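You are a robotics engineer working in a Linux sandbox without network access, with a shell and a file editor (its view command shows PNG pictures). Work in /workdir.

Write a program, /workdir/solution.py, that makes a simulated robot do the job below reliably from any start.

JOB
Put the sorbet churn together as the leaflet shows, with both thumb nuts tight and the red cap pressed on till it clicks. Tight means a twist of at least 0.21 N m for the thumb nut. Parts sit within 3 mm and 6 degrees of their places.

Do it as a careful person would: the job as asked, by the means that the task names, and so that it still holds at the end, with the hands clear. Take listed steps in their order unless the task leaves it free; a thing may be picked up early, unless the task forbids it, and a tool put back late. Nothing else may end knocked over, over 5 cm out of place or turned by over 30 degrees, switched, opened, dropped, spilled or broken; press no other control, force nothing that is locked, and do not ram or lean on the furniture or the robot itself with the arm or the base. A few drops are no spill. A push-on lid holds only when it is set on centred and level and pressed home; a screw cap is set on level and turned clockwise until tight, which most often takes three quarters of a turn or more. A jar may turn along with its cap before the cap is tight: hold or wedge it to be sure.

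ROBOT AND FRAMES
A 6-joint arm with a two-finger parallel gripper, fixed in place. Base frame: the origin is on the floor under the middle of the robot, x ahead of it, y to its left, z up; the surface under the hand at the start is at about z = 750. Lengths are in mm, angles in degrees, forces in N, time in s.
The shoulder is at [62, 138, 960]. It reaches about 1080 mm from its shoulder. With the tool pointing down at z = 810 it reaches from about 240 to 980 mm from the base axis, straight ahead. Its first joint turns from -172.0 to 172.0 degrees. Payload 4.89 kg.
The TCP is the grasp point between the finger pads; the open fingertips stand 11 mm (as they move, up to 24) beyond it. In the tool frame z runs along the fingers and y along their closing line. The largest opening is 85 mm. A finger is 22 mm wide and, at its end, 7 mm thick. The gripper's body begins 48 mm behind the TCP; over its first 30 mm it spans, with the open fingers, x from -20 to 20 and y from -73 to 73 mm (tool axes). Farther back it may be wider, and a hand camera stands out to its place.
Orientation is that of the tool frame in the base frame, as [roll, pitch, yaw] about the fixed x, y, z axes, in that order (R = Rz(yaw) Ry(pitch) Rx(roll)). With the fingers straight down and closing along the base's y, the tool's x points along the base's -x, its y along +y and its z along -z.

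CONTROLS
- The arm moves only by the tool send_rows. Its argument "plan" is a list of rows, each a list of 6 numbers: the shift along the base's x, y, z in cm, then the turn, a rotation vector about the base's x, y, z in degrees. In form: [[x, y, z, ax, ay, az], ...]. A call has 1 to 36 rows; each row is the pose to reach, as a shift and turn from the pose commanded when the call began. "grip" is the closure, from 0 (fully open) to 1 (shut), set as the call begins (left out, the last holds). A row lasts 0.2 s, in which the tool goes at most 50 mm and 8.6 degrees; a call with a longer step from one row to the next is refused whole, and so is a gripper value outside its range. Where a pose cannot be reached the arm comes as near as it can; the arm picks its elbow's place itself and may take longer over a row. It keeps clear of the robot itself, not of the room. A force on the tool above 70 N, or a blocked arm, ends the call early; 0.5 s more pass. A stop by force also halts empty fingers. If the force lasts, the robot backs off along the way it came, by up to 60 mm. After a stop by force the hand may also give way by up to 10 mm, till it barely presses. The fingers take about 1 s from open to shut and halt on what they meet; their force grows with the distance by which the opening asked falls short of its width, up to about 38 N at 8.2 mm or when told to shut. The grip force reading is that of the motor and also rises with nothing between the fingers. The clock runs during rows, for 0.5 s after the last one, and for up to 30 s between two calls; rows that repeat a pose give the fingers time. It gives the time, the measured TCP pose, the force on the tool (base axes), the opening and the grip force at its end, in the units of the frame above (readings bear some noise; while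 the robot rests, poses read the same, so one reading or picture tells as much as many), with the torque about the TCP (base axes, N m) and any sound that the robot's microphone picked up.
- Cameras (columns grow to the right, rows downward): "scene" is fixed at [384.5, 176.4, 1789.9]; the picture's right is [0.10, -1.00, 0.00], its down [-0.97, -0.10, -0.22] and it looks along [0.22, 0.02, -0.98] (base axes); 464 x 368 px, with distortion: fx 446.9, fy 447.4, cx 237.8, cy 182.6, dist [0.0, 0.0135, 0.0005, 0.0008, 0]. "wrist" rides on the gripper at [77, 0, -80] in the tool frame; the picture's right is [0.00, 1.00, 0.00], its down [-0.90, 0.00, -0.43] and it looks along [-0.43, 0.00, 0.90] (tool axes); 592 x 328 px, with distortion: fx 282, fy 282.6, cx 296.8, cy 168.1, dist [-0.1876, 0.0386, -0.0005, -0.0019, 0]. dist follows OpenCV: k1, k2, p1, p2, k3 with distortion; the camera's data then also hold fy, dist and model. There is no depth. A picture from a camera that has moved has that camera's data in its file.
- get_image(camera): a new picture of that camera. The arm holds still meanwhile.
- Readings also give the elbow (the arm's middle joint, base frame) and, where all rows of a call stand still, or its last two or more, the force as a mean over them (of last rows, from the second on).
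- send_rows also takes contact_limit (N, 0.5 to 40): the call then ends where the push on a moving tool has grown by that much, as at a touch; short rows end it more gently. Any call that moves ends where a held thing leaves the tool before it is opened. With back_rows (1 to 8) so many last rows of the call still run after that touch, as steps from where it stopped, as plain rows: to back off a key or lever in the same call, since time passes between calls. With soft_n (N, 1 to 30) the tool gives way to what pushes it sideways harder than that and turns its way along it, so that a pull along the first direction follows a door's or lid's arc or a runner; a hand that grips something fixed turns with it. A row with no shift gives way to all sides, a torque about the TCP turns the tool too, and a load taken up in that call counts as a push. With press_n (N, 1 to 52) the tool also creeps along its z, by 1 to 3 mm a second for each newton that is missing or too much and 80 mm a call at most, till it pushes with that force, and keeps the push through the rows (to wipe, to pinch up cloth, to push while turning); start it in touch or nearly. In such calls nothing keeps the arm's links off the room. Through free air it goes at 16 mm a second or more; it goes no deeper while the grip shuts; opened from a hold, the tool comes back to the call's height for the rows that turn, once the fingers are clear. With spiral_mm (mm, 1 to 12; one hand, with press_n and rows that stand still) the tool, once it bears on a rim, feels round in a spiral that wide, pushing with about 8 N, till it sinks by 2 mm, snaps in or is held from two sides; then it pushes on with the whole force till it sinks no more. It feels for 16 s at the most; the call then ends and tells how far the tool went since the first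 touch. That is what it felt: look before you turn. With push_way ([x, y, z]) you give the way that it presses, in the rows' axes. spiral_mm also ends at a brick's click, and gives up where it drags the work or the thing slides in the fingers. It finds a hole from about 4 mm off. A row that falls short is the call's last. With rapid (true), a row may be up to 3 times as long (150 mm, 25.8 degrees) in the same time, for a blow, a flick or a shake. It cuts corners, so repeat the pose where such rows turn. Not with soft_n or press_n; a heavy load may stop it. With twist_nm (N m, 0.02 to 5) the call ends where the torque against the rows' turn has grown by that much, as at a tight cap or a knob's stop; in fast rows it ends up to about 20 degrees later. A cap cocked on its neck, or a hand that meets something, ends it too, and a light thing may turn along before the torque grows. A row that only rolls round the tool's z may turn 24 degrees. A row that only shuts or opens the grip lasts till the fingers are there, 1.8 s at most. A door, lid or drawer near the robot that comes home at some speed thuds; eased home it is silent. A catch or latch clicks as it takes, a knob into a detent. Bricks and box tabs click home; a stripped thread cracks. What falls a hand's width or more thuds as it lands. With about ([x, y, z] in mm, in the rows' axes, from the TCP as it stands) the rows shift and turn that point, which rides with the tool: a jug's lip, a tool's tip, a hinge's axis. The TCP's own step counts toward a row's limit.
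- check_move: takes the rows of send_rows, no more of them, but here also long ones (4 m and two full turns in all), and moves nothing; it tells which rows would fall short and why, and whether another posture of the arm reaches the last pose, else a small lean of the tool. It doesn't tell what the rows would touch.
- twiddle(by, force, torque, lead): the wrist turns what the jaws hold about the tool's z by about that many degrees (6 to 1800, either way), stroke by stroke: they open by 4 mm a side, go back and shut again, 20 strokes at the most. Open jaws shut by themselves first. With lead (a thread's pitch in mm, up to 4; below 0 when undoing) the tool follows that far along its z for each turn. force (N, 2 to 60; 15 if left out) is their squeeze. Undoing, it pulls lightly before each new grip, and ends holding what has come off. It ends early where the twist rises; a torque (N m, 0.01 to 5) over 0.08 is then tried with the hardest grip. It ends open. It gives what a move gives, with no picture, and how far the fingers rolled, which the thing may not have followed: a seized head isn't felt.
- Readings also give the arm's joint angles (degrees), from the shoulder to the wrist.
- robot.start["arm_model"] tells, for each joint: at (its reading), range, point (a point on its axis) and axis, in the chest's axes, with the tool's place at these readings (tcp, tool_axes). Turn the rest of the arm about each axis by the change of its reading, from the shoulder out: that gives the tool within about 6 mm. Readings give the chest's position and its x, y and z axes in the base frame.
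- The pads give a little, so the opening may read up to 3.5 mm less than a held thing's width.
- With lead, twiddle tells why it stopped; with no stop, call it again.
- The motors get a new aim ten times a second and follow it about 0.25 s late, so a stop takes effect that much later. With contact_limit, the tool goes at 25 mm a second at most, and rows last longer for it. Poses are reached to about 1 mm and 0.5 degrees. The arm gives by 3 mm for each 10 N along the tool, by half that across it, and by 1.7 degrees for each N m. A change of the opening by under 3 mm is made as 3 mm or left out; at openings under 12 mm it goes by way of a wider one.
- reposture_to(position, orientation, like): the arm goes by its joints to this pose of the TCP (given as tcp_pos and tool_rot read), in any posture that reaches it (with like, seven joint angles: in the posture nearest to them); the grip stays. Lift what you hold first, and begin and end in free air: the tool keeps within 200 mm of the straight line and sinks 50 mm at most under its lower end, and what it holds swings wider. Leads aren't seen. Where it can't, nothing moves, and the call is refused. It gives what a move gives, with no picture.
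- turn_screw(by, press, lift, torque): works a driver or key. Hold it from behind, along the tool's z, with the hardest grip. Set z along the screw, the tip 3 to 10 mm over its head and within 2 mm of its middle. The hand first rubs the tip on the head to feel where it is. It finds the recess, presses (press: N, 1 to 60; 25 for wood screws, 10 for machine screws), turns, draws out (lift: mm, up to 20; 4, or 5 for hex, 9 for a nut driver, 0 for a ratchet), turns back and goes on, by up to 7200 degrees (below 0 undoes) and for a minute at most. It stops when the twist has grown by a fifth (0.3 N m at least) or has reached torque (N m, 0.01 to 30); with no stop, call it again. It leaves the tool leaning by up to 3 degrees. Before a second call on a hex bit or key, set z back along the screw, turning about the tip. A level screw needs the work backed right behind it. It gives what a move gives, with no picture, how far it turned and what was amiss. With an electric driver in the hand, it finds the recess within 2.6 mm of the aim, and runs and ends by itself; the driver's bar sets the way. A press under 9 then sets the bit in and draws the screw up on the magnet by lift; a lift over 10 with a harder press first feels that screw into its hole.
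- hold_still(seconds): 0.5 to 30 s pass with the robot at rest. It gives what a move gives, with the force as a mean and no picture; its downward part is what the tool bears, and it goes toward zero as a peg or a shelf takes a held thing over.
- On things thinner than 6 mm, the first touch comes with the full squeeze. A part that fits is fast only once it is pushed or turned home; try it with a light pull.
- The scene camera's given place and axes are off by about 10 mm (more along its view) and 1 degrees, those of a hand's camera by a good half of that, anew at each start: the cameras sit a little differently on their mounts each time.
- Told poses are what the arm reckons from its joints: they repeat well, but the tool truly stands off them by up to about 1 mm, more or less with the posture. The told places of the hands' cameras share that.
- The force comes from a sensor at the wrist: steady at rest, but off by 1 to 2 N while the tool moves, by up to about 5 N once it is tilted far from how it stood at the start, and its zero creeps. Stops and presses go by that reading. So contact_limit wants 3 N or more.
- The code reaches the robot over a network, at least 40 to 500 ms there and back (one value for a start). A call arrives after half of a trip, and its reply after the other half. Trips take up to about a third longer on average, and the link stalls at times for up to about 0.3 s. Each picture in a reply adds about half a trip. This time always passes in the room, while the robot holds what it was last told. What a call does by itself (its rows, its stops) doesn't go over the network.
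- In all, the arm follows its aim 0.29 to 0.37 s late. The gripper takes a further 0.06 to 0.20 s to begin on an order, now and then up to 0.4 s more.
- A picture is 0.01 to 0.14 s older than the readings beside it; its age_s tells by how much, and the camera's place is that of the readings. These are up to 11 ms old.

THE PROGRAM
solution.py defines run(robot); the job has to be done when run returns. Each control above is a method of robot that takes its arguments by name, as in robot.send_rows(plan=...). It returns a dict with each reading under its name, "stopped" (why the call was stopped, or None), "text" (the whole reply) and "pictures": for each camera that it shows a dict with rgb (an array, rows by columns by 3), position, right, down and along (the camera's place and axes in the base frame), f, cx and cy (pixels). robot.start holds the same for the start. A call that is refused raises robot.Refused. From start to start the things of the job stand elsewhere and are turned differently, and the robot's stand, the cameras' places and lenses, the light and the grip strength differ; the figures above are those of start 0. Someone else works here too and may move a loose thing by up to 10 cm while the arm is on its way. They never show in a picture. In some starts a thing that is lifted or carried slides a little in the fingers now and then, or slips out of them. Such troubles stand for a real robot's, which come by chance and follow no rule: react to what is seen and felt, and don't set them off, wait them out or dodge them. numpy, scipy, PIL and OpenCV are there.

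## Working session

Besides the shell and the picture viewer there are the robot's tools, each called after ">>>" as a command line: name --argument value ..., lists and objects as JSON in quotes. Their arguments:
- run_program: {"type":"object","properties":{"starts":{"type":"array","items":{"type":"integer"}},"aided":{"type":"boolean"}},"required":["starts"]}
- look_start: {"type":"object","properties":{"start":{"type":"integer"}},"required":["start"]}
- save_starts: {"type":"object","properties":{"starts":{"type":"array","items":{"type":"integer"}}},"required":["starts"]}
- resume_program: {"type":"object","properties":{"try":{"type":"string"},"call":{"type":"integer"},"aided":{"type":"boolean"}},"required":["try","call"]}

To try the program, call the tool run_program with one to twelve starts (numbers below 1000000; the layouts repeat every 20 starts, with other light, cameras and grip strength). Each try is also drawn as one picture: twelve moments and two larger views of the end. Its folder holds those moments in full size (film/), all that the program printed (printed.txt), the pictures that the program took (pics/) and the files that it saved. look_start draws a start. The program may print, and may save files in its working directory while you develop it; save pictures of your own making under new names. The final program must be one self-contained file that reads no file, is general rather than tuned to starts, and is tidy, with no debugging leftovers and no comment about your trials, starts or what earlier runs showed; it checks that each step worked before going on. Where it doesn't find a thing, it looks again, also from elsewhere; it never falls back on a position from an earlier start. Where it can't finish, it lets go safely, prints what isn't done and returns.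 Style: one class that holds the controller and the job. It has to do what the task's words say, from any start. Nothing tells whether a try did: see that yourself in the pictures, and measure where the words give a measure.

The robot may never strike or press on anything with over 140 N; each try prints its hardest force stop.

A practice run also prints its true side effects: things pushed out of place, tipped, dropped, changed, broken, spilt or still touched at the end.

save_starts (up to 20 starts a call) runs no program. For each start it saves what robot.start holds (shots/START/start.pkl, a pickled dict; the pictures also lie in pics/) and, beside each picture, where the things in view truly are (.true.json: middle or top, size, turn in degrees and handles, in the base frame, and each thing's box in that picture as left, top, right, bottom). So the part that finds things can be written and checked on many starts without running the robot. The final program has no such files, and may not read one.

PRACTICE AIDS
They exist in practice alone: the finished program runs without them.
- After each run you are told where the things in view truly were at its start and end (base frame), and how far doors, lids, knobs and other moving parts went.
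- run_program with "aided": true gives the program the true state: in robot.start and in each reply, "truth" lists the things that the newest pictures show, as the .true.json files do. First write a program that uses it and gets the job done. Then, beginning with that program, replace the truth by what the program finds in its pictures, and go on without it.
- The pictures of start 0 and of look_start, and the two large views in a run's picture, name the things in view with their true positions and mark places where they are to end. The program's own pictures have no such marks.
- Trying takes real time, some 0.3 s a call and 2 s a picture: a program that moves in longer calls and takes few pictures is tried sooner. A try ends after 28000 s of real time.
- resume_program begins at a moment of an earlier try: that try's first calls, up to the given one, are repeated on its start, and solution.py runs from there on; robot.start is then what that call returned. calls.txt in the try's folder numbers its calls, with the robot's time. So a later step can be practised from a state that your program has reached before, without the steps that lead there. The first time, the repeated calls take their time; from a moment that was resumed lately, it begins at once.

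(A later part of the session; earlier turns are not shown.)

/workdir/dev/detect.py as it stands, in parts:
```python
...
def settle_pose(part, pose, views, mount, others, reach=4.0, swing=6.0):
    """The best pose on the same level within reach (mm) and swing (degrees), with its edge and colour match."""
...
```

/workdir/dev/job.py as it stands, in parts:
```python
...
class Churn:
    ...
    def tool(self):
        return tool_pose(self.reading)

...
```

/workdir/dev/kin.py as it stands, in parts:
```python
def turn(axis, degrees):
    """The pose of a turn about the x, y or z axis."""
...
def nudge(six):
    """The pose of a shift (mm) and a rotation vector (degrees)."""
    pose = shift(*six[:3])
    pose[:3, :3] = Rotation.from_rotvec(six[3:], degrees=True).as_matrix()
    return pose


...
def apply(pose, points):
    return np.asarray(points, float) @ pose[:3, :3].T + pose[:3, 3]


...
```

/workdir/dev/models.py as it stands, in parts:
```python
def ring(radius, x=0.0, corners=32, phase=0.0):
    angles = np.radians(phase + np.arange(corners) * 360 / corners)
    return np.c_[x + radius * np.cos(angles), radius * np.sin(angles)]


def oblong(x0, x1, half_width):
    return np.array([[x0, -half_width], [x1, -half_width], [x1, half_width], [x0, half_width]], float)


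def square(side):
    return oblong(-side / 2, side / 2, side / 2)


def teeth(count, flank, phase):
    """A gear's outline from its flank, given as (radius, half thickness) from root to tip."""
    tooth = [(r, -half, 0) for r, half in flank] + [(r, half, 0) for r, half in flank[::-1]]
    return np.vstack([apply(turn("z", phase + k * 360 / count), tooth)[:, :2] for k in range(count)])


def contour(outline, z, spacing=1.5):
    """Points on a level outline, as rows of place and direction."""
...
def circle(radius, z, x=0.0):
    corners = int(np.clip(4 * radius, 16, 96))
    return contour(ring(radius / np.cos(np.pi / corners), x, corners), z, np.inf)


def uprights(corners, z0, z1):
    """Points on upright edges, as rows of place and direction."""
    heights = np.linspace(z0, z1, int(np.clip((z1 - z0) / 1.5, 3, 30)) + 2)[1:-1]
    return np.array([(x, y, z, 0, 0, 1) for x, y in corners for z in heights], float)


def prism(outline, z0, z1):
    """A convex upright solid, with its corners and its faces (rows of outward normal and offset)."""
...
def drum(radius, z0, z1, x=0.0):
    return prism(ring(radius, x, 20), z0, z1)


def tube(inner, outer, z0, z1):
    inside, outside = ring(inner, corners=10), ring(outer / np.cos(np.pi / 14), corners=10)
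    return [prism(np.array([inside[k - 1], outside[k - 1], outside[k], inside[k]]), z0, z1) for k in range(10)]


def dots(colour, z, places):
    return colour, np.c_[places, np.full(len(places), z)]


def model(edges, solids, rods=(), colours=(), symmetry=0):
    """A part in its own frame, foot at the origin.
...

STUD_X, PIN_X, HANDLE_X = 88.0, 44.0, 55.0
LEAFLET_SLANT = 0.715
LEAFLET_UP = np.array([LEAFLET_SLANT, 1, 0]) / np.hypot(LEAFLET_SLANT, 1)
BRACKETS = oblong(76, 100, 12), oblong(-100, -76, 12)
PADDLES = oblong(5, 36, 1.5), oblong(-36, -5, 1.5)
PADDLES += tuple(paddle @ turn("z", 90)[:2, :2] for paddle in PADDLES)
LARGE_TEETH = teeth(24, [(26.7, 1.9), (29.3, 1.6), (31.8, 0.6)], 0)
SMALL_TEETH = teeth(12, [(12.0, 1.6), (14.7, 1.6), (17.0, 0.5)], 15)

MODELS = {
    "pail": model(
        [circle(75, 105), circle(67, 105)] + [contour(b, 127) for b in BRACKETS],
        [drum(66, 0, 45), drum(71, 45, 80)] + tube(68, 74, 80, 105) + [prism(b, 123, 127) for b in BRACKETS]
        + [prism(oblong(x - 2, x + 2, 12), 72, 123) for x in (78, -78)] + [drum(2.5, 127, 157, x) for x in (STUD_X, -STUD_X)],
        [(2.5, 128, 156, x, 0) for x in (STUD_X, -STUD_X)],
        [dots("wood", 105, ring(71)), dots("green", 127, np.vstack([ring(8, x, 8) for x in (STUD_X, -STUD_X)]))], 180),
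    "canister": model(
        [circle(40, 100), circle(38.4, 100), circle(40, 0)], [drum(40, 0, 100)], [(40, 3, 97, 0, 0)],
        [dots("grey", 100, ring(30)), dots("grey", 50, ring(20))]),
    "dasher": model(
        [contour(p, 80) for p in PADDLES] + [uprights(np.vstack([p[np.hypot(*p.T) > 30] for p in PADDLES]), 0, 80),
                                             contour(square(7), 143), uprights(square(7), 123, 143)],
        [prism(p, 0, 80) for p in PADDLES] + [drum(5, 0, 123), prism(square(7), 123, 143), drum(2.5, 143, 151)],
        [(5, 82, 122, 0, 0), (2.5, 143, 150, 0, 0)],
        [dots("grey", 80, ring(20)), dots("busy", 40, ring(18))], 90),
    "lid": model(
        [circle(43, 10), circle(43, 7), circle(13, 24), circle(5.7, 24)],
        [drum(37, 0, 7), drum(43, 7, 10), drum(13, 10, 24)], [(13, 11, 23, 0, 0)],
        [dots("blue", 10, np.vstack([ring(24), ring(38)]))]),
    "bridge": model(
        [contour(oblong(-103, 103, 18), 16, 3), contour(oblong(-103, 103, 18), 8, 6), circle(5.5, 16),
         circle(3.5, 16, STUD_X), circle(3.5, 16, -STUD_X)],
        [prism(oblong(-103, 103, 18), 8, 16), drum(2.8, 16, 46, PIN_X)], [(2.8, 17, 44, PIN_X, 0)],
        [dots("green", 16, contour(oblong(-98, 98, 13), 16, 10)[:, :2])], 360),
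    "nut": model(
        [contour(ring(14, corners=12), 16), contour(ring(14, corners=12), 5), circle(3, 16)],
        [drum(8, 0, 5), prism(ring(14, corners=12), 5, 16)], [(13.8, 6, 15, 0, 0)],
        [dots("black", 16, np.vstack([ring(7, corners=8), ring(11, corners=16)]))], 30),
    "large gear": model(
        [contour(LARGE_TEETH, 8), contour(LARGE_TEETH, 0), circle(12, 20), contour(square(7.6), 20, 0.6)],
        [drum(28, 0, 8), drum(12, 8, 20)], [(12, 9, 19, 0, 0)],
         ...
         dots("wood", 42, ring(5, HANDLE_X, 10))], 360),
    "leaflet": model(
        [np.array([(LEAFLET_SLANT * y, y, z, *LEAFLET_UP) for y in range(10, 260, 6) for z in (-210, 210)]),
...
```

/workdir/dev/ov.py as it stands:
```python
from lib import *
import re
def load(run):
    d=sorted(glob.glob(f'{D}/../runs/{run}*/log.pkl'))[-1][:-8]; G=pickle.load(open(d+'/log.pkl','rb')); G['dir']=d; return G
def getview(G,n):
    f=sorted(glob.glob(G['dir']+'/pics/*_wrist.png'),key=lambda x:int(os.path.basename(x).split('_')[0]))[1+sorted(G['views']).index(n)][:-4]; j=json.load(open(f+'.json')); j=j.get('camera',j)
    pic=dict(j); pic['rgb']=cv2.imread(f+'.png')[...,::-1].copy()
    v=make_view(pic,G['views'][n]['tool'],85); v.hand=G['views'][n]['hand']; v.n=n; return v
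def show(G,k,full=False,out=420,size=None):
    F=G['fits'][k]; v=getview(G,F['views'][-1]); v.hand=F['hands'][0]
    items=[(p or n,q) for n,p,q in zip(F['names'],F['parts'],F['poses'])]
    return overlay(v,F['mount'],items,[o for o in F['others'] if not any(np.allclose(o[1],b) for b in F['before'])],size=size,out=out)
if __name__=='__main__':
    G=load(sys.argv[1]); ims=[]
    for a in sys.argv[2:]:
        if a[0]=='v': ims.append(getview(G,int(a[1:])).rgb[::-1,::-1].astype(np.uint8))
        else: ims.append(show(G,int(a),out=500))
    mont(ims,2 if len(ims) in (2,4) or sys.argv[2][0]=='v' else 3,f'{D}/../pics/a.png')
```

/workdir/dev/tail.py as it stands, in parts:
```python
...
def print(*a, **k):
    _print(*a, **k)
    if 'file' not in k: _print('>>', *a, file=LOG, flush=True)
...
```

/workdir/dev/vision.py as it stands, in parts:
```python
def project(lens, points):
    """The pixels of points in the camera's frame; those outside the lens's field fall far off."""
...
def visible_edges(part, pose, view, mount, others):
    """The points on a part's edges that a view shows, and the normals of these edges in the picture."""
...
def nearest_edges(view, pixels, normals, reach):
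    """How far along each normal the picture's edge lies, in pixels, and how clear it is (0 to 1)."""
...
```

View /workdir/pics/a.png

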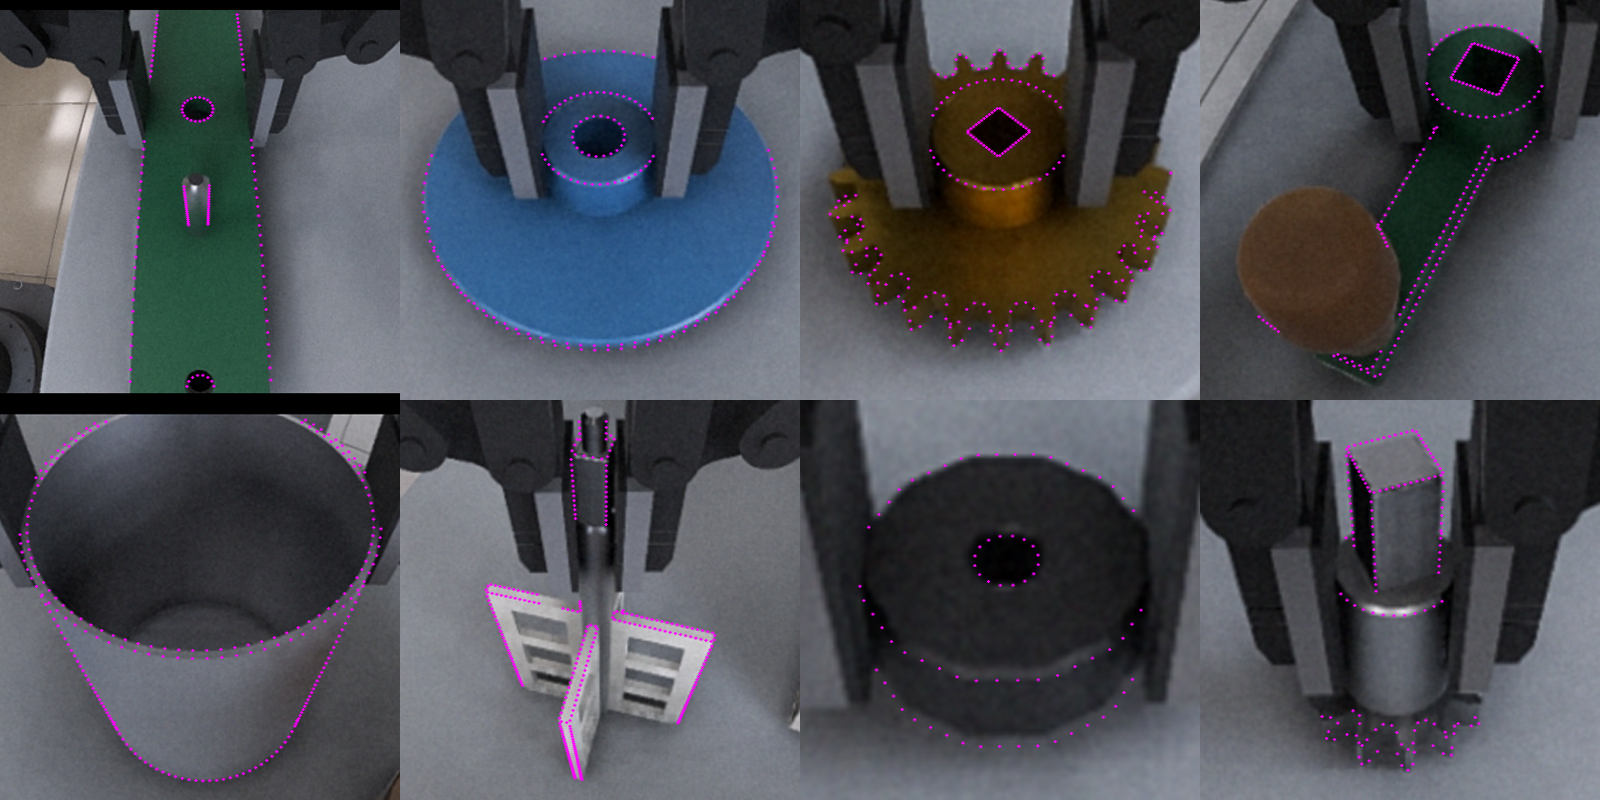

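```bash
cd /workdir/dev; cat > bundle.py <<'E'
from ov import *
runs=sys.argv[1:]; data=[]; idx={}; prior=[]
def var(key,sp):
    if key not in idx: idx[key]=len(prior); prior.extend(sp)
    return idx[key]
def groups(part):
    out=[]; k=0
    for g,n in enumerate(part.groups):
        e=part.edges[k:k+n]; k+=n; out.append((f'e{g}',SimpleNamespace(edges=e,rods=(),solids=part.solids)))
    for g,r in enumerate(part.rods): out.append((f'r{g}',SimpleNamespace(edges=np.zeros((0,6)),rods=[r],solids=part.solids)))
    return out
for run in runs:
    G=load(run); mount,REC=pickle.load(open(G['dir']+'/rec.pkl','rb'))
    for i,(kind,pose,ns,others,held) in enumerate(REC):
        V=[getview(G,n) for n in ns]; part=MODELS[kind]
        pose,_,_=settle_pose(part,pose,V,mount,others,1,9 if held and kind=='small gear' else 1)
        if held:
            ax=(inv(pose)@V[0].tool)[:3,1]; print(kind,round(np.degrees(np.arctan2(ax[1],ax[0]))%90,1),[t[3].get('grip_width') for t in G['texts'] if t[0]==ns[0]-1],end='; ')
        for v in V:
            for gname,g in groups(part):
                pts,nrm=visible_edges(g,pose,v,mount,others)
                if not len(pts): continue
                if gname[0]=='r': c=np.array(g.rods[0][3:5]); out=pts[:,:2]-c
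                else:
                    d=g.edges[[np.argmin(np.linalg.norm(g.edges[:,:3]-p,axis=1)) for p in pts],3:]
                    out=np.where(d[:,2:]>.5,pts[:,:2],np.c_[d[:,1],-d[:,0]])
                out=np.c_[out/np.linalg.norm(out,axis=1)[:,None],np.zeros(len(pts))]
                data.append((v,mount,pose,pts,nrm,out,var((run,'m'),(2,2,2,.3,.3,.3)),var((run,i),(2,2,.3,.01,.01,3 if part.symmetry else .01)),var((kind,gname),(1,1.5)),var((run,v.n),(.15,.15,.15,.01,.01,.01)),(kind,gname)))
    print()
prior=np.array(prior); x=np.zeros(len(prior))
for reach in (3,2.5,2,1.5,1.2,1.2):
    H=np.diag(1/prior**2); b=-x/prior**2; stat={}
    for v,mount,pose,pts,nrm,out,im,ip,ig,iv,key in data:
        I=np.r_[im:im+6,ip:ip+6,ig:ig+2,iv:iv+6]
        def px(q): return project(v.lens,apply(inv(v.tool@nudge(q[14:])@mount@nudge(q[:6]))@pose@nudge(q[6:12]),pts+out*q[12]+(0,0,q[13])))
        q=x[I]; p0=px(q); J=np.stack([np.sum((px(q+.01*np.eye(20)[k])-p0)*nrm,1)/.01 for k in range(20)],1)
        g,c=nearest_edges(v,p0,nrm,reach); w=c/(1+(g/(.5*reach))**2)*min(1,15/len(pts))
        H[np.ix_(I,I)]+=J.T*w@J; b[I]+=J.T*w@g
        s=stat.setdefault(key,[0,0]); s[0]+=np.sum(c*(abs(g)<.8)); s[1]+=len(g)
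    x+=np.linalg.solve(H,b)
sd=np.sqrt(np.diag(inv(H)))
for kind in MODELS:
    print(kind,' '.join(f'{g}:{x[i]:+.2f},{x[i+1]:+.1f}({stat[k,g][0]/stat[k,g][1]:.1f})' for (k,g),i in idx.items() if k==kind))
for run in runs: i=idx[run,'m']; print(run,x[i:i+6].round(2),'z:',[round(x[j+2],1) for (k,g),j in idx.items() if k==run and isinstance(g,int) and prior[j]==2])
E
time python3 bundle.py 011_start33 012_start12 012_start44 012_start71 | sed 's/np.float64//g'
```

```text
lid 15.0 [25.3]; large gear 0.3 [24.0]; crank 23.6 [24.9]; cap 60.0 [17.6]; canister 89.9 [79.6]; dasher 15.0 [9.9]; nut 75.0 [27.9]; small gear 45.3 [20.0]; 
bridge 89.8 [36.0]; lid 29.8 [25.5]; large gear 45.0 [24.1]; crank 24.5 [24.9]; canister 29.8 [79.5]; dasher 14.9 [9.9]; nut 45.1 [28.1]; small gear 69.8 [18.3]; 
bridge 0.2 [36.0]; lid 29.9 [25.6]; large gear 75.3 [23.6]; crank 23.7 [24.8]; cap 74.7 [17.6]; dasher 30.0 [10.0]; nut 45.2 [28.1]; small gear 74.9 [19.2]; 
lid 29.9 [25.5]; large gear 30.0 [23.5]; crank 65.8 [24.8]; cap 75.0 [18.0]; canister 15.1 [80.0]; dasher 75.1 [10.0]; nut 45.2 [28.0]; small gear 21.9 [18.5]; 
pail e0:-0.09,+0.0(0.9) e1:-0.21,+0.2(0.7) e2:+0.85,-2.9(0.6) e3:+0.92,-3.1(0.6) r0:+0.53,+0.1(0.8) r1:+0.54,-0.1(0.8)
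canister e0:+0.02,+0.2(0.8) e1:-0.03,+0.1(1.0) e2:-0.05,+2.0(0.8) r0:-0.02,+0.0(0.7)
dasher e0:+0.14,-0.3(0.7) e1:+0.15,-0.2(0.7) e2:+0.11,-0.1(0.7) e3:+0.11,+0.0(0.7) e4:-0.00,-0.0(0.7) e5:-0.39,+0.1(0.6) e6:-0.23,+0.1(0.5) r0:-0.03,-0.0(0.7) r1:-0.23,-0.1(0.5)
lid e0:-0.04,+0.3(0.9) e1:-0.05,+2.6(0.9) e2:-0.04,-0.6(0.7) e3:-0.03,-0.2(1.0) r0:-0.13,-0.0(0.7)
bridge e0:+0.02,-0.2(0.7) e1:+0.01,+1.0(0.6) e2:+0.20,+0.1(0.8) e3:-0.04,-0.2(0.9) e4:-0.09,+0.2(0.9) r0:+0.35,-0.1(0.4)
nut e0:+0.05,-0.7(0.8) e1:-0.14,+0.4(0.8) e2:+0.17,-0.2(0.9) r0:-0.28,-0.0(0.8)
large gear e0:+0.14,+0.0(0.9) e1:+0.23,+0.8(0.5) e2:-0.03,-0.4(0.8) e3:-0.05,+0.2(1.0) r0:-0.21,+0.0(0.7)
cap e0:-0.01,-0.1(0.9) e1:-0.26,+0.3(0.9) r0:-0.24,+0.0(1.0)
small gear e0:+0.11,+0.0(0.5) e1:+0.19,+0.3(0.5) e2:+0.01,-0.1(0.7) e3:-0.13,-0.4(0.6) e4:-0.16,-0.0(0.5) r0:-0.09,-0.0(0.5)
crank e0:-0.07,+0.5(0.7) e1:-0.22,-1.2(0.7) e2:-0.06,+1.0(0.9) e3:+0.92,-1.0(0.6) e4:+0.26,+0.2(0.7) r0:-0.17,+0.0(0.8) r1:-0.00,+0.2(0.8)
leaflet 
011_start33 [ 0.26 -0.55 -1.18 -0.14 -0.05 -0.08] z: [(0.0), (-0.1), (0.1), (-0.1), (0.0), (0.1), (-0.0), (-0.2), (0.0), (-0.0), (0.1), (0.0), (-0.0), (-0.1), (0.1), (0.1), (0.1)]
012_start12 [ 0.31 -0.59 -1.14 -0.16 -0.08 -0.12] z: [(-0.0), (0.1), (-0.1), (-0.0), (0.1), (-0.0), (0.0), (0.0), (-0.1), (0.1), (0.0), (-0.2), (-0.1), (-0.0), (0.0), (-0.0), (0.2)]
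012_start44 [ 0.15 -0.45 -1.3  -0.1  -0.03 -0.04] z: [(-0.2), (0.0), (0.0), (-0.0), (0.1), (-0.1), (0.0), (0.0), (0.1), (0.0), (-0.0), (0.1), (0.1), (0.0), (-0.0), (-0.2), (0.0)]
012_start71 [-0.12 -0.39 -1.12 -0.11  0.03 -0.11] z: [(-0.1), (-0.0), (-0.2), (0.1), (0.0), (0.1), (-0.0), (-0.0), (0.2), (0.0), (-0.1), (-0.0), (0.0), (0.0), (-0.0), (0.0), (-0.2), (0.1)]
real	1m5.700s
user	1m3.654s
sys	0m2.552s
```

```bash
cd /workdir/dev; python3 - <<'E'
m=open('models.py').read()
a=m.index('STUD_X, PIN_X, HANDLE_X'); b=m.index('    "leaflet": model(')
m=m[:a]+'''STUD_X, PIN_X, HANDLE_X = 88.0, 44.0, 55.0
LEAFLET_SLANT = 0.715
LEAFLET_UP = np.array([LEAFLET_SLANT, 1, 0]) / np.hypot(LEAFLET_SLANT, 1)
BRACKETS = oblong(76, 100, 13), oblong(-100, -76, 13)
PADDLES = oblong(5, 36.1, 1.6), oblong(-36.1, -5, 1.6)
PADDLES += tuple(paddle @ turn("z", 90)[:2, :2] for paddle in PADDLES)
LARGE_TEETH = teeth(24, [(26.8, 2.05), (29.4, 1.75), (31.95, 0.7)], 0)
SMALL_TEETH = teeth(12, [(12.1, 1.7), (14.8, 1.7), (17.1, 0.6)], 15)

MODELS = {
    "pail": model(
        [circle(74.9, 105), circle(66.8, 105)] + [contour(b, 124) for b in BRACKETS],
        [drum(66, 0, 45), drum(71, 45, 80)] + tube(68, 74, 80, 105) + [prism(b, 120, 124) for b in BRACKETS]
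        + [prism(oblong(x - 2, x + 2, 13), 72, 120) for x in (78, -78)] + [drum(3, 124, 157, x) for x in (STUD_X, -STUD_X)],
        [(3, 125, 155, x, 0) for x in (STUD_X, -STUD_X)],
        [dots("wood", 105, ring(71)), dots("green", 124, np.vstack([ring(8, x, 8) for x in (STUD_X, -STUD_X)]))], 180),
    "canister": model(
        [circle(40, 100), circle(38.4, 100), circle(40, 2)], [drum(40, 0, 100)], [(40, 3, 97, 0, 0)],
        [dots("grey", 100, ring(30)), dots("grey", 50, ring(20))]),
    "dasher": model(
        [contour(p, 80) for p in PADDLES] + [uprights(np.vstack([p[np.hypot(*p.T) > 30] for p in PADDLES]), 0, 80),
                                             contour(square(6.5), 143, 0.8), uprights(square(6.6), 123, 143)],
        [prism(p, 0, 80) for p in PADDLES] + [drum(5, 0, 123), prism(square(6.6), 123, 143), drum(2.3, 143, 151)],
        [(5, 82, 122, 0, 0), (2.3, 143, 150, 0, 0)],
        [dots("grey", 80, ring(20)), dots("busy", 40, ring(18))], 90),
    "lid": model(
        [circle(43, 10), circle(13, 23.5), circle(5.7, 23.8)],
        [drum(37, 0, 7), drum(43, 7, 10), drum(13, 10, 23.6)], [(12.9, 11, 23, 0, 0)],
        [dots("blue", 10, np.vstack([ring(24), ring(38)]))]),
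    "bridge": model(
        [contour(oblong(-103, 103, 18), 15.8, 3), contour(oblong(-103, 103, 18), 9, 6), circle(5.7, 16),
         circle(3.45, 16, STUD_X), circle(3.45, 16, -STUD_X)],
        [prism(oblong(-103, 103, 18), 8.9, 15.9), drum(3.1, 16, 46, PIN_X)], [(3.1, 17, 42, PIN_X, 0)],
        [dots("green", 16, contour(oblong(-98, 98, 13), 16, 10)[:, :2])], 360),
    "nut": model(
        [contour(ring(14.05, corners=12), 15.3), contour(ring(13.9, corners=12), 5.5), circle(3.15, 15.8)],
        [drum(8, 0, 5.5), prism(ring(14, corners=12), 5.5, 15.4)], [(13.6, 6, 15, 0, 0)],
        [dots("black", 16, np.vstack([ring(7, corners=8), ring(11, corners=16)]))], 30),
    "large gear": model(
        [contour(LARGE_TEETH, 8), contour(LARGE_TEETH, 0.5), circle(12, 19.6), contour(square(7.5), 20, 0.6)],
        [drum(28, 0, 8), drum(12, 8, 19.7)], [(11.8, 9, 19, 0, 0)],
        [dots("brass", 8, np.vstack([ring(18), ring(24)]))], 90),
    "cap": model(
        [circle(9, 11.9), circle(8.75, 0.3)], [drum(8.9, 0, 12.2)], [(8.8, 1, 11, 0, 0)],
        [dots("red", 12, np.vstack([ring(3, corners=4), ring(6, corners=12)]))]),
    "small gear": model(
        [contour(SMALL_TEETH, 8), contour(SMALL_TEETH, 0.3), circle(10, 35.9), contour(square(9.75), 55.6, 0.8),
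         uprights(square(9.8), 36, 55)],
        [drum(13.5, 0, 8), drum(10, 8, 36), prism(square(9.8), 36, 55.7)], [(9.9, 9, 35, 0, 0)],
        [dots("busy", 8, ring(13, corners=12)), dots("grey", 36, ring(7, corners=12)), dots("busy", 36, ring(7))], 90),
    "crank": model(
        [circle(12.25, 16.5), circle(12.2, 0), contour(square(10.5), 17, 0.8), contour(oblong(8, 62, 6.9), 6),
         contour(oblong(8, 62, 6.5), 0)],
        [drum(12.3, 0, 16.6), prism(oblong(8, 62, 6.5), 0, 6), drum(7, 7, 24, HANDLE_X), drum(10, 24, 43, HANDLE_X)],
        [(12.15, 1, 15, 0, 0), (10, 30, 40, HANDLE_X, 0)],
        [dots("green", 16, ring(9.5, corners=12)), dots("green", 6, [(x, 0) for x in range(16, 40, 3)]),
         dots("wood", 42, ring(5, HANDLE_X, 10))], 360),
'''+m[b:]
open('models.py','w').write(m)
s=open('bundle.py').read()
s=s.replace("out.append((f'e{g}',SimpleNamespace(edges=e,rods=(),solids=part.solids)))","""[out.append((f'e{g}{t}',SimpleNamespace(edges=q,rods=(),solids=part.solids))) for t,q in ([('',e)] if not any(part is MODELS[a] and g in b for a,b in (('pail',(2,3)),('bridge',(0,)),('crank',(3,)))) else [('x',e[abs(e[:,3])>.9]),('+',e[e[:,4]>.9]),('-',e[e[:,4]<-.9])])]""")
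open('bundle.py','w').write(s)
E
python3 bundle.py 011_start33 012_start12 012_start44 012_start71 | sed 's/np.float64//g; s/z:.*//' | tail -15
```

```text
pail e0:-0.02,-0.1(0.9) e1:-0.04,+0.1(0.7) e2x:+0.10,-0.6(0.9) e2+:-0.17,+0.5(0.9) e2-:+1.26,+1.4(0.6) e3x:+0.06,-0.5(0.8) e3+:+1.40,+0.8(0.7) e3-:-0.18,+0.5(0.9) r0:+0.03,+0.0(0.8) r1:+0.04,-0.1(0.8)
canister e0:+0.01,+0.1(0.8) e1:-0.03,+0.0(1.0) e2:-0.02,+0.5(0.8) r0:-0.03,+0.0(0.7)
dasher e0:+0.04,-0.3(0.7) e1:+0.05,-0.3(0.7) e2:+0.01,-0.1(0.7) e3:+0.01,-0.1(0.7) e4:-0.15,+0.0(0.7) e5:-0.17,+0.0(0.6) e6:+0.05,+0.0(0.5) r0:-0.03,-0.0(0.7) r1:-0.03,-0.1(0.5)
lid e0:-0.04,+0.2(0.9) e1:-0.04,-0.1(0.7) e2:-0.03,-0.1(1.0) r0:-0.03,-0.0(0.7)
bridge e0x:+0.03,-0.0(0.7) e0+:-0.28,+0.0(0.9) e0-:-0.02,+0.2(0.8) e1:+0.03,+0.1(0.6) e2:+0.00,-0.0(0.8) e3:+0.01,-0.3(0.9) e4:-0.04,+0.1(0.9) r0:+0.04,-0.1(0.4)
nut e0:-0.00,-0.1(0.8) e1:-0.05,-0.2(0.8) e2:+0.02,-0.1(0.9) r0:-0.10,-0.1(0.8)
large gear e0:-0.03,-0.1(0.9) e1:+0.10,+0.3(0.5) e2:-0.03,-0.1(0.8) e3:-0.00,+0.1(1.0) r0:-0.00,+0.0(0.7)
cap e0:-0.01,-0.1(0.9) e1:-0.04,-0.2(0.9) r0:-0.04,+0.0(1.0)
small gear e0:-0.01,-0.0(0.5) e1:+0.08,-0.1(0.5) e2:+0.01,-0.0(0.7) e3:-0.02,-0.0(0.6) e4:-0.02,-0.0(0.5) r0:+0.01,-0.0(0.5)
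crank e0:-0.02,-0.0(0.7) e1:-0.13,-1.3(0.7) e2:-0.01,-0.0(0.9) e3x:+0.36,-1.4(0.7) e3+:+1.85,-0.6(0.7) e4:-0.03,+0.9(0.7) r0:-0.01,+0.0(0.8) r1:-0.00,+0.2(0.7)
leaflet 
011_start33 [ 0.31 -0.61 -1.12 -0.14 -0.07 -0.06] 
012_start12 [ 0.34 -0.6  -1.05 -0.15 -0.08 -0.13] 
012_start44 [ 0.18 -0.52 -1.23 -0.11 -0.04 -0.05] 
012_start71 [-0.06 -0.43 -1.04 -0.11  0.01 -0.11] 
```

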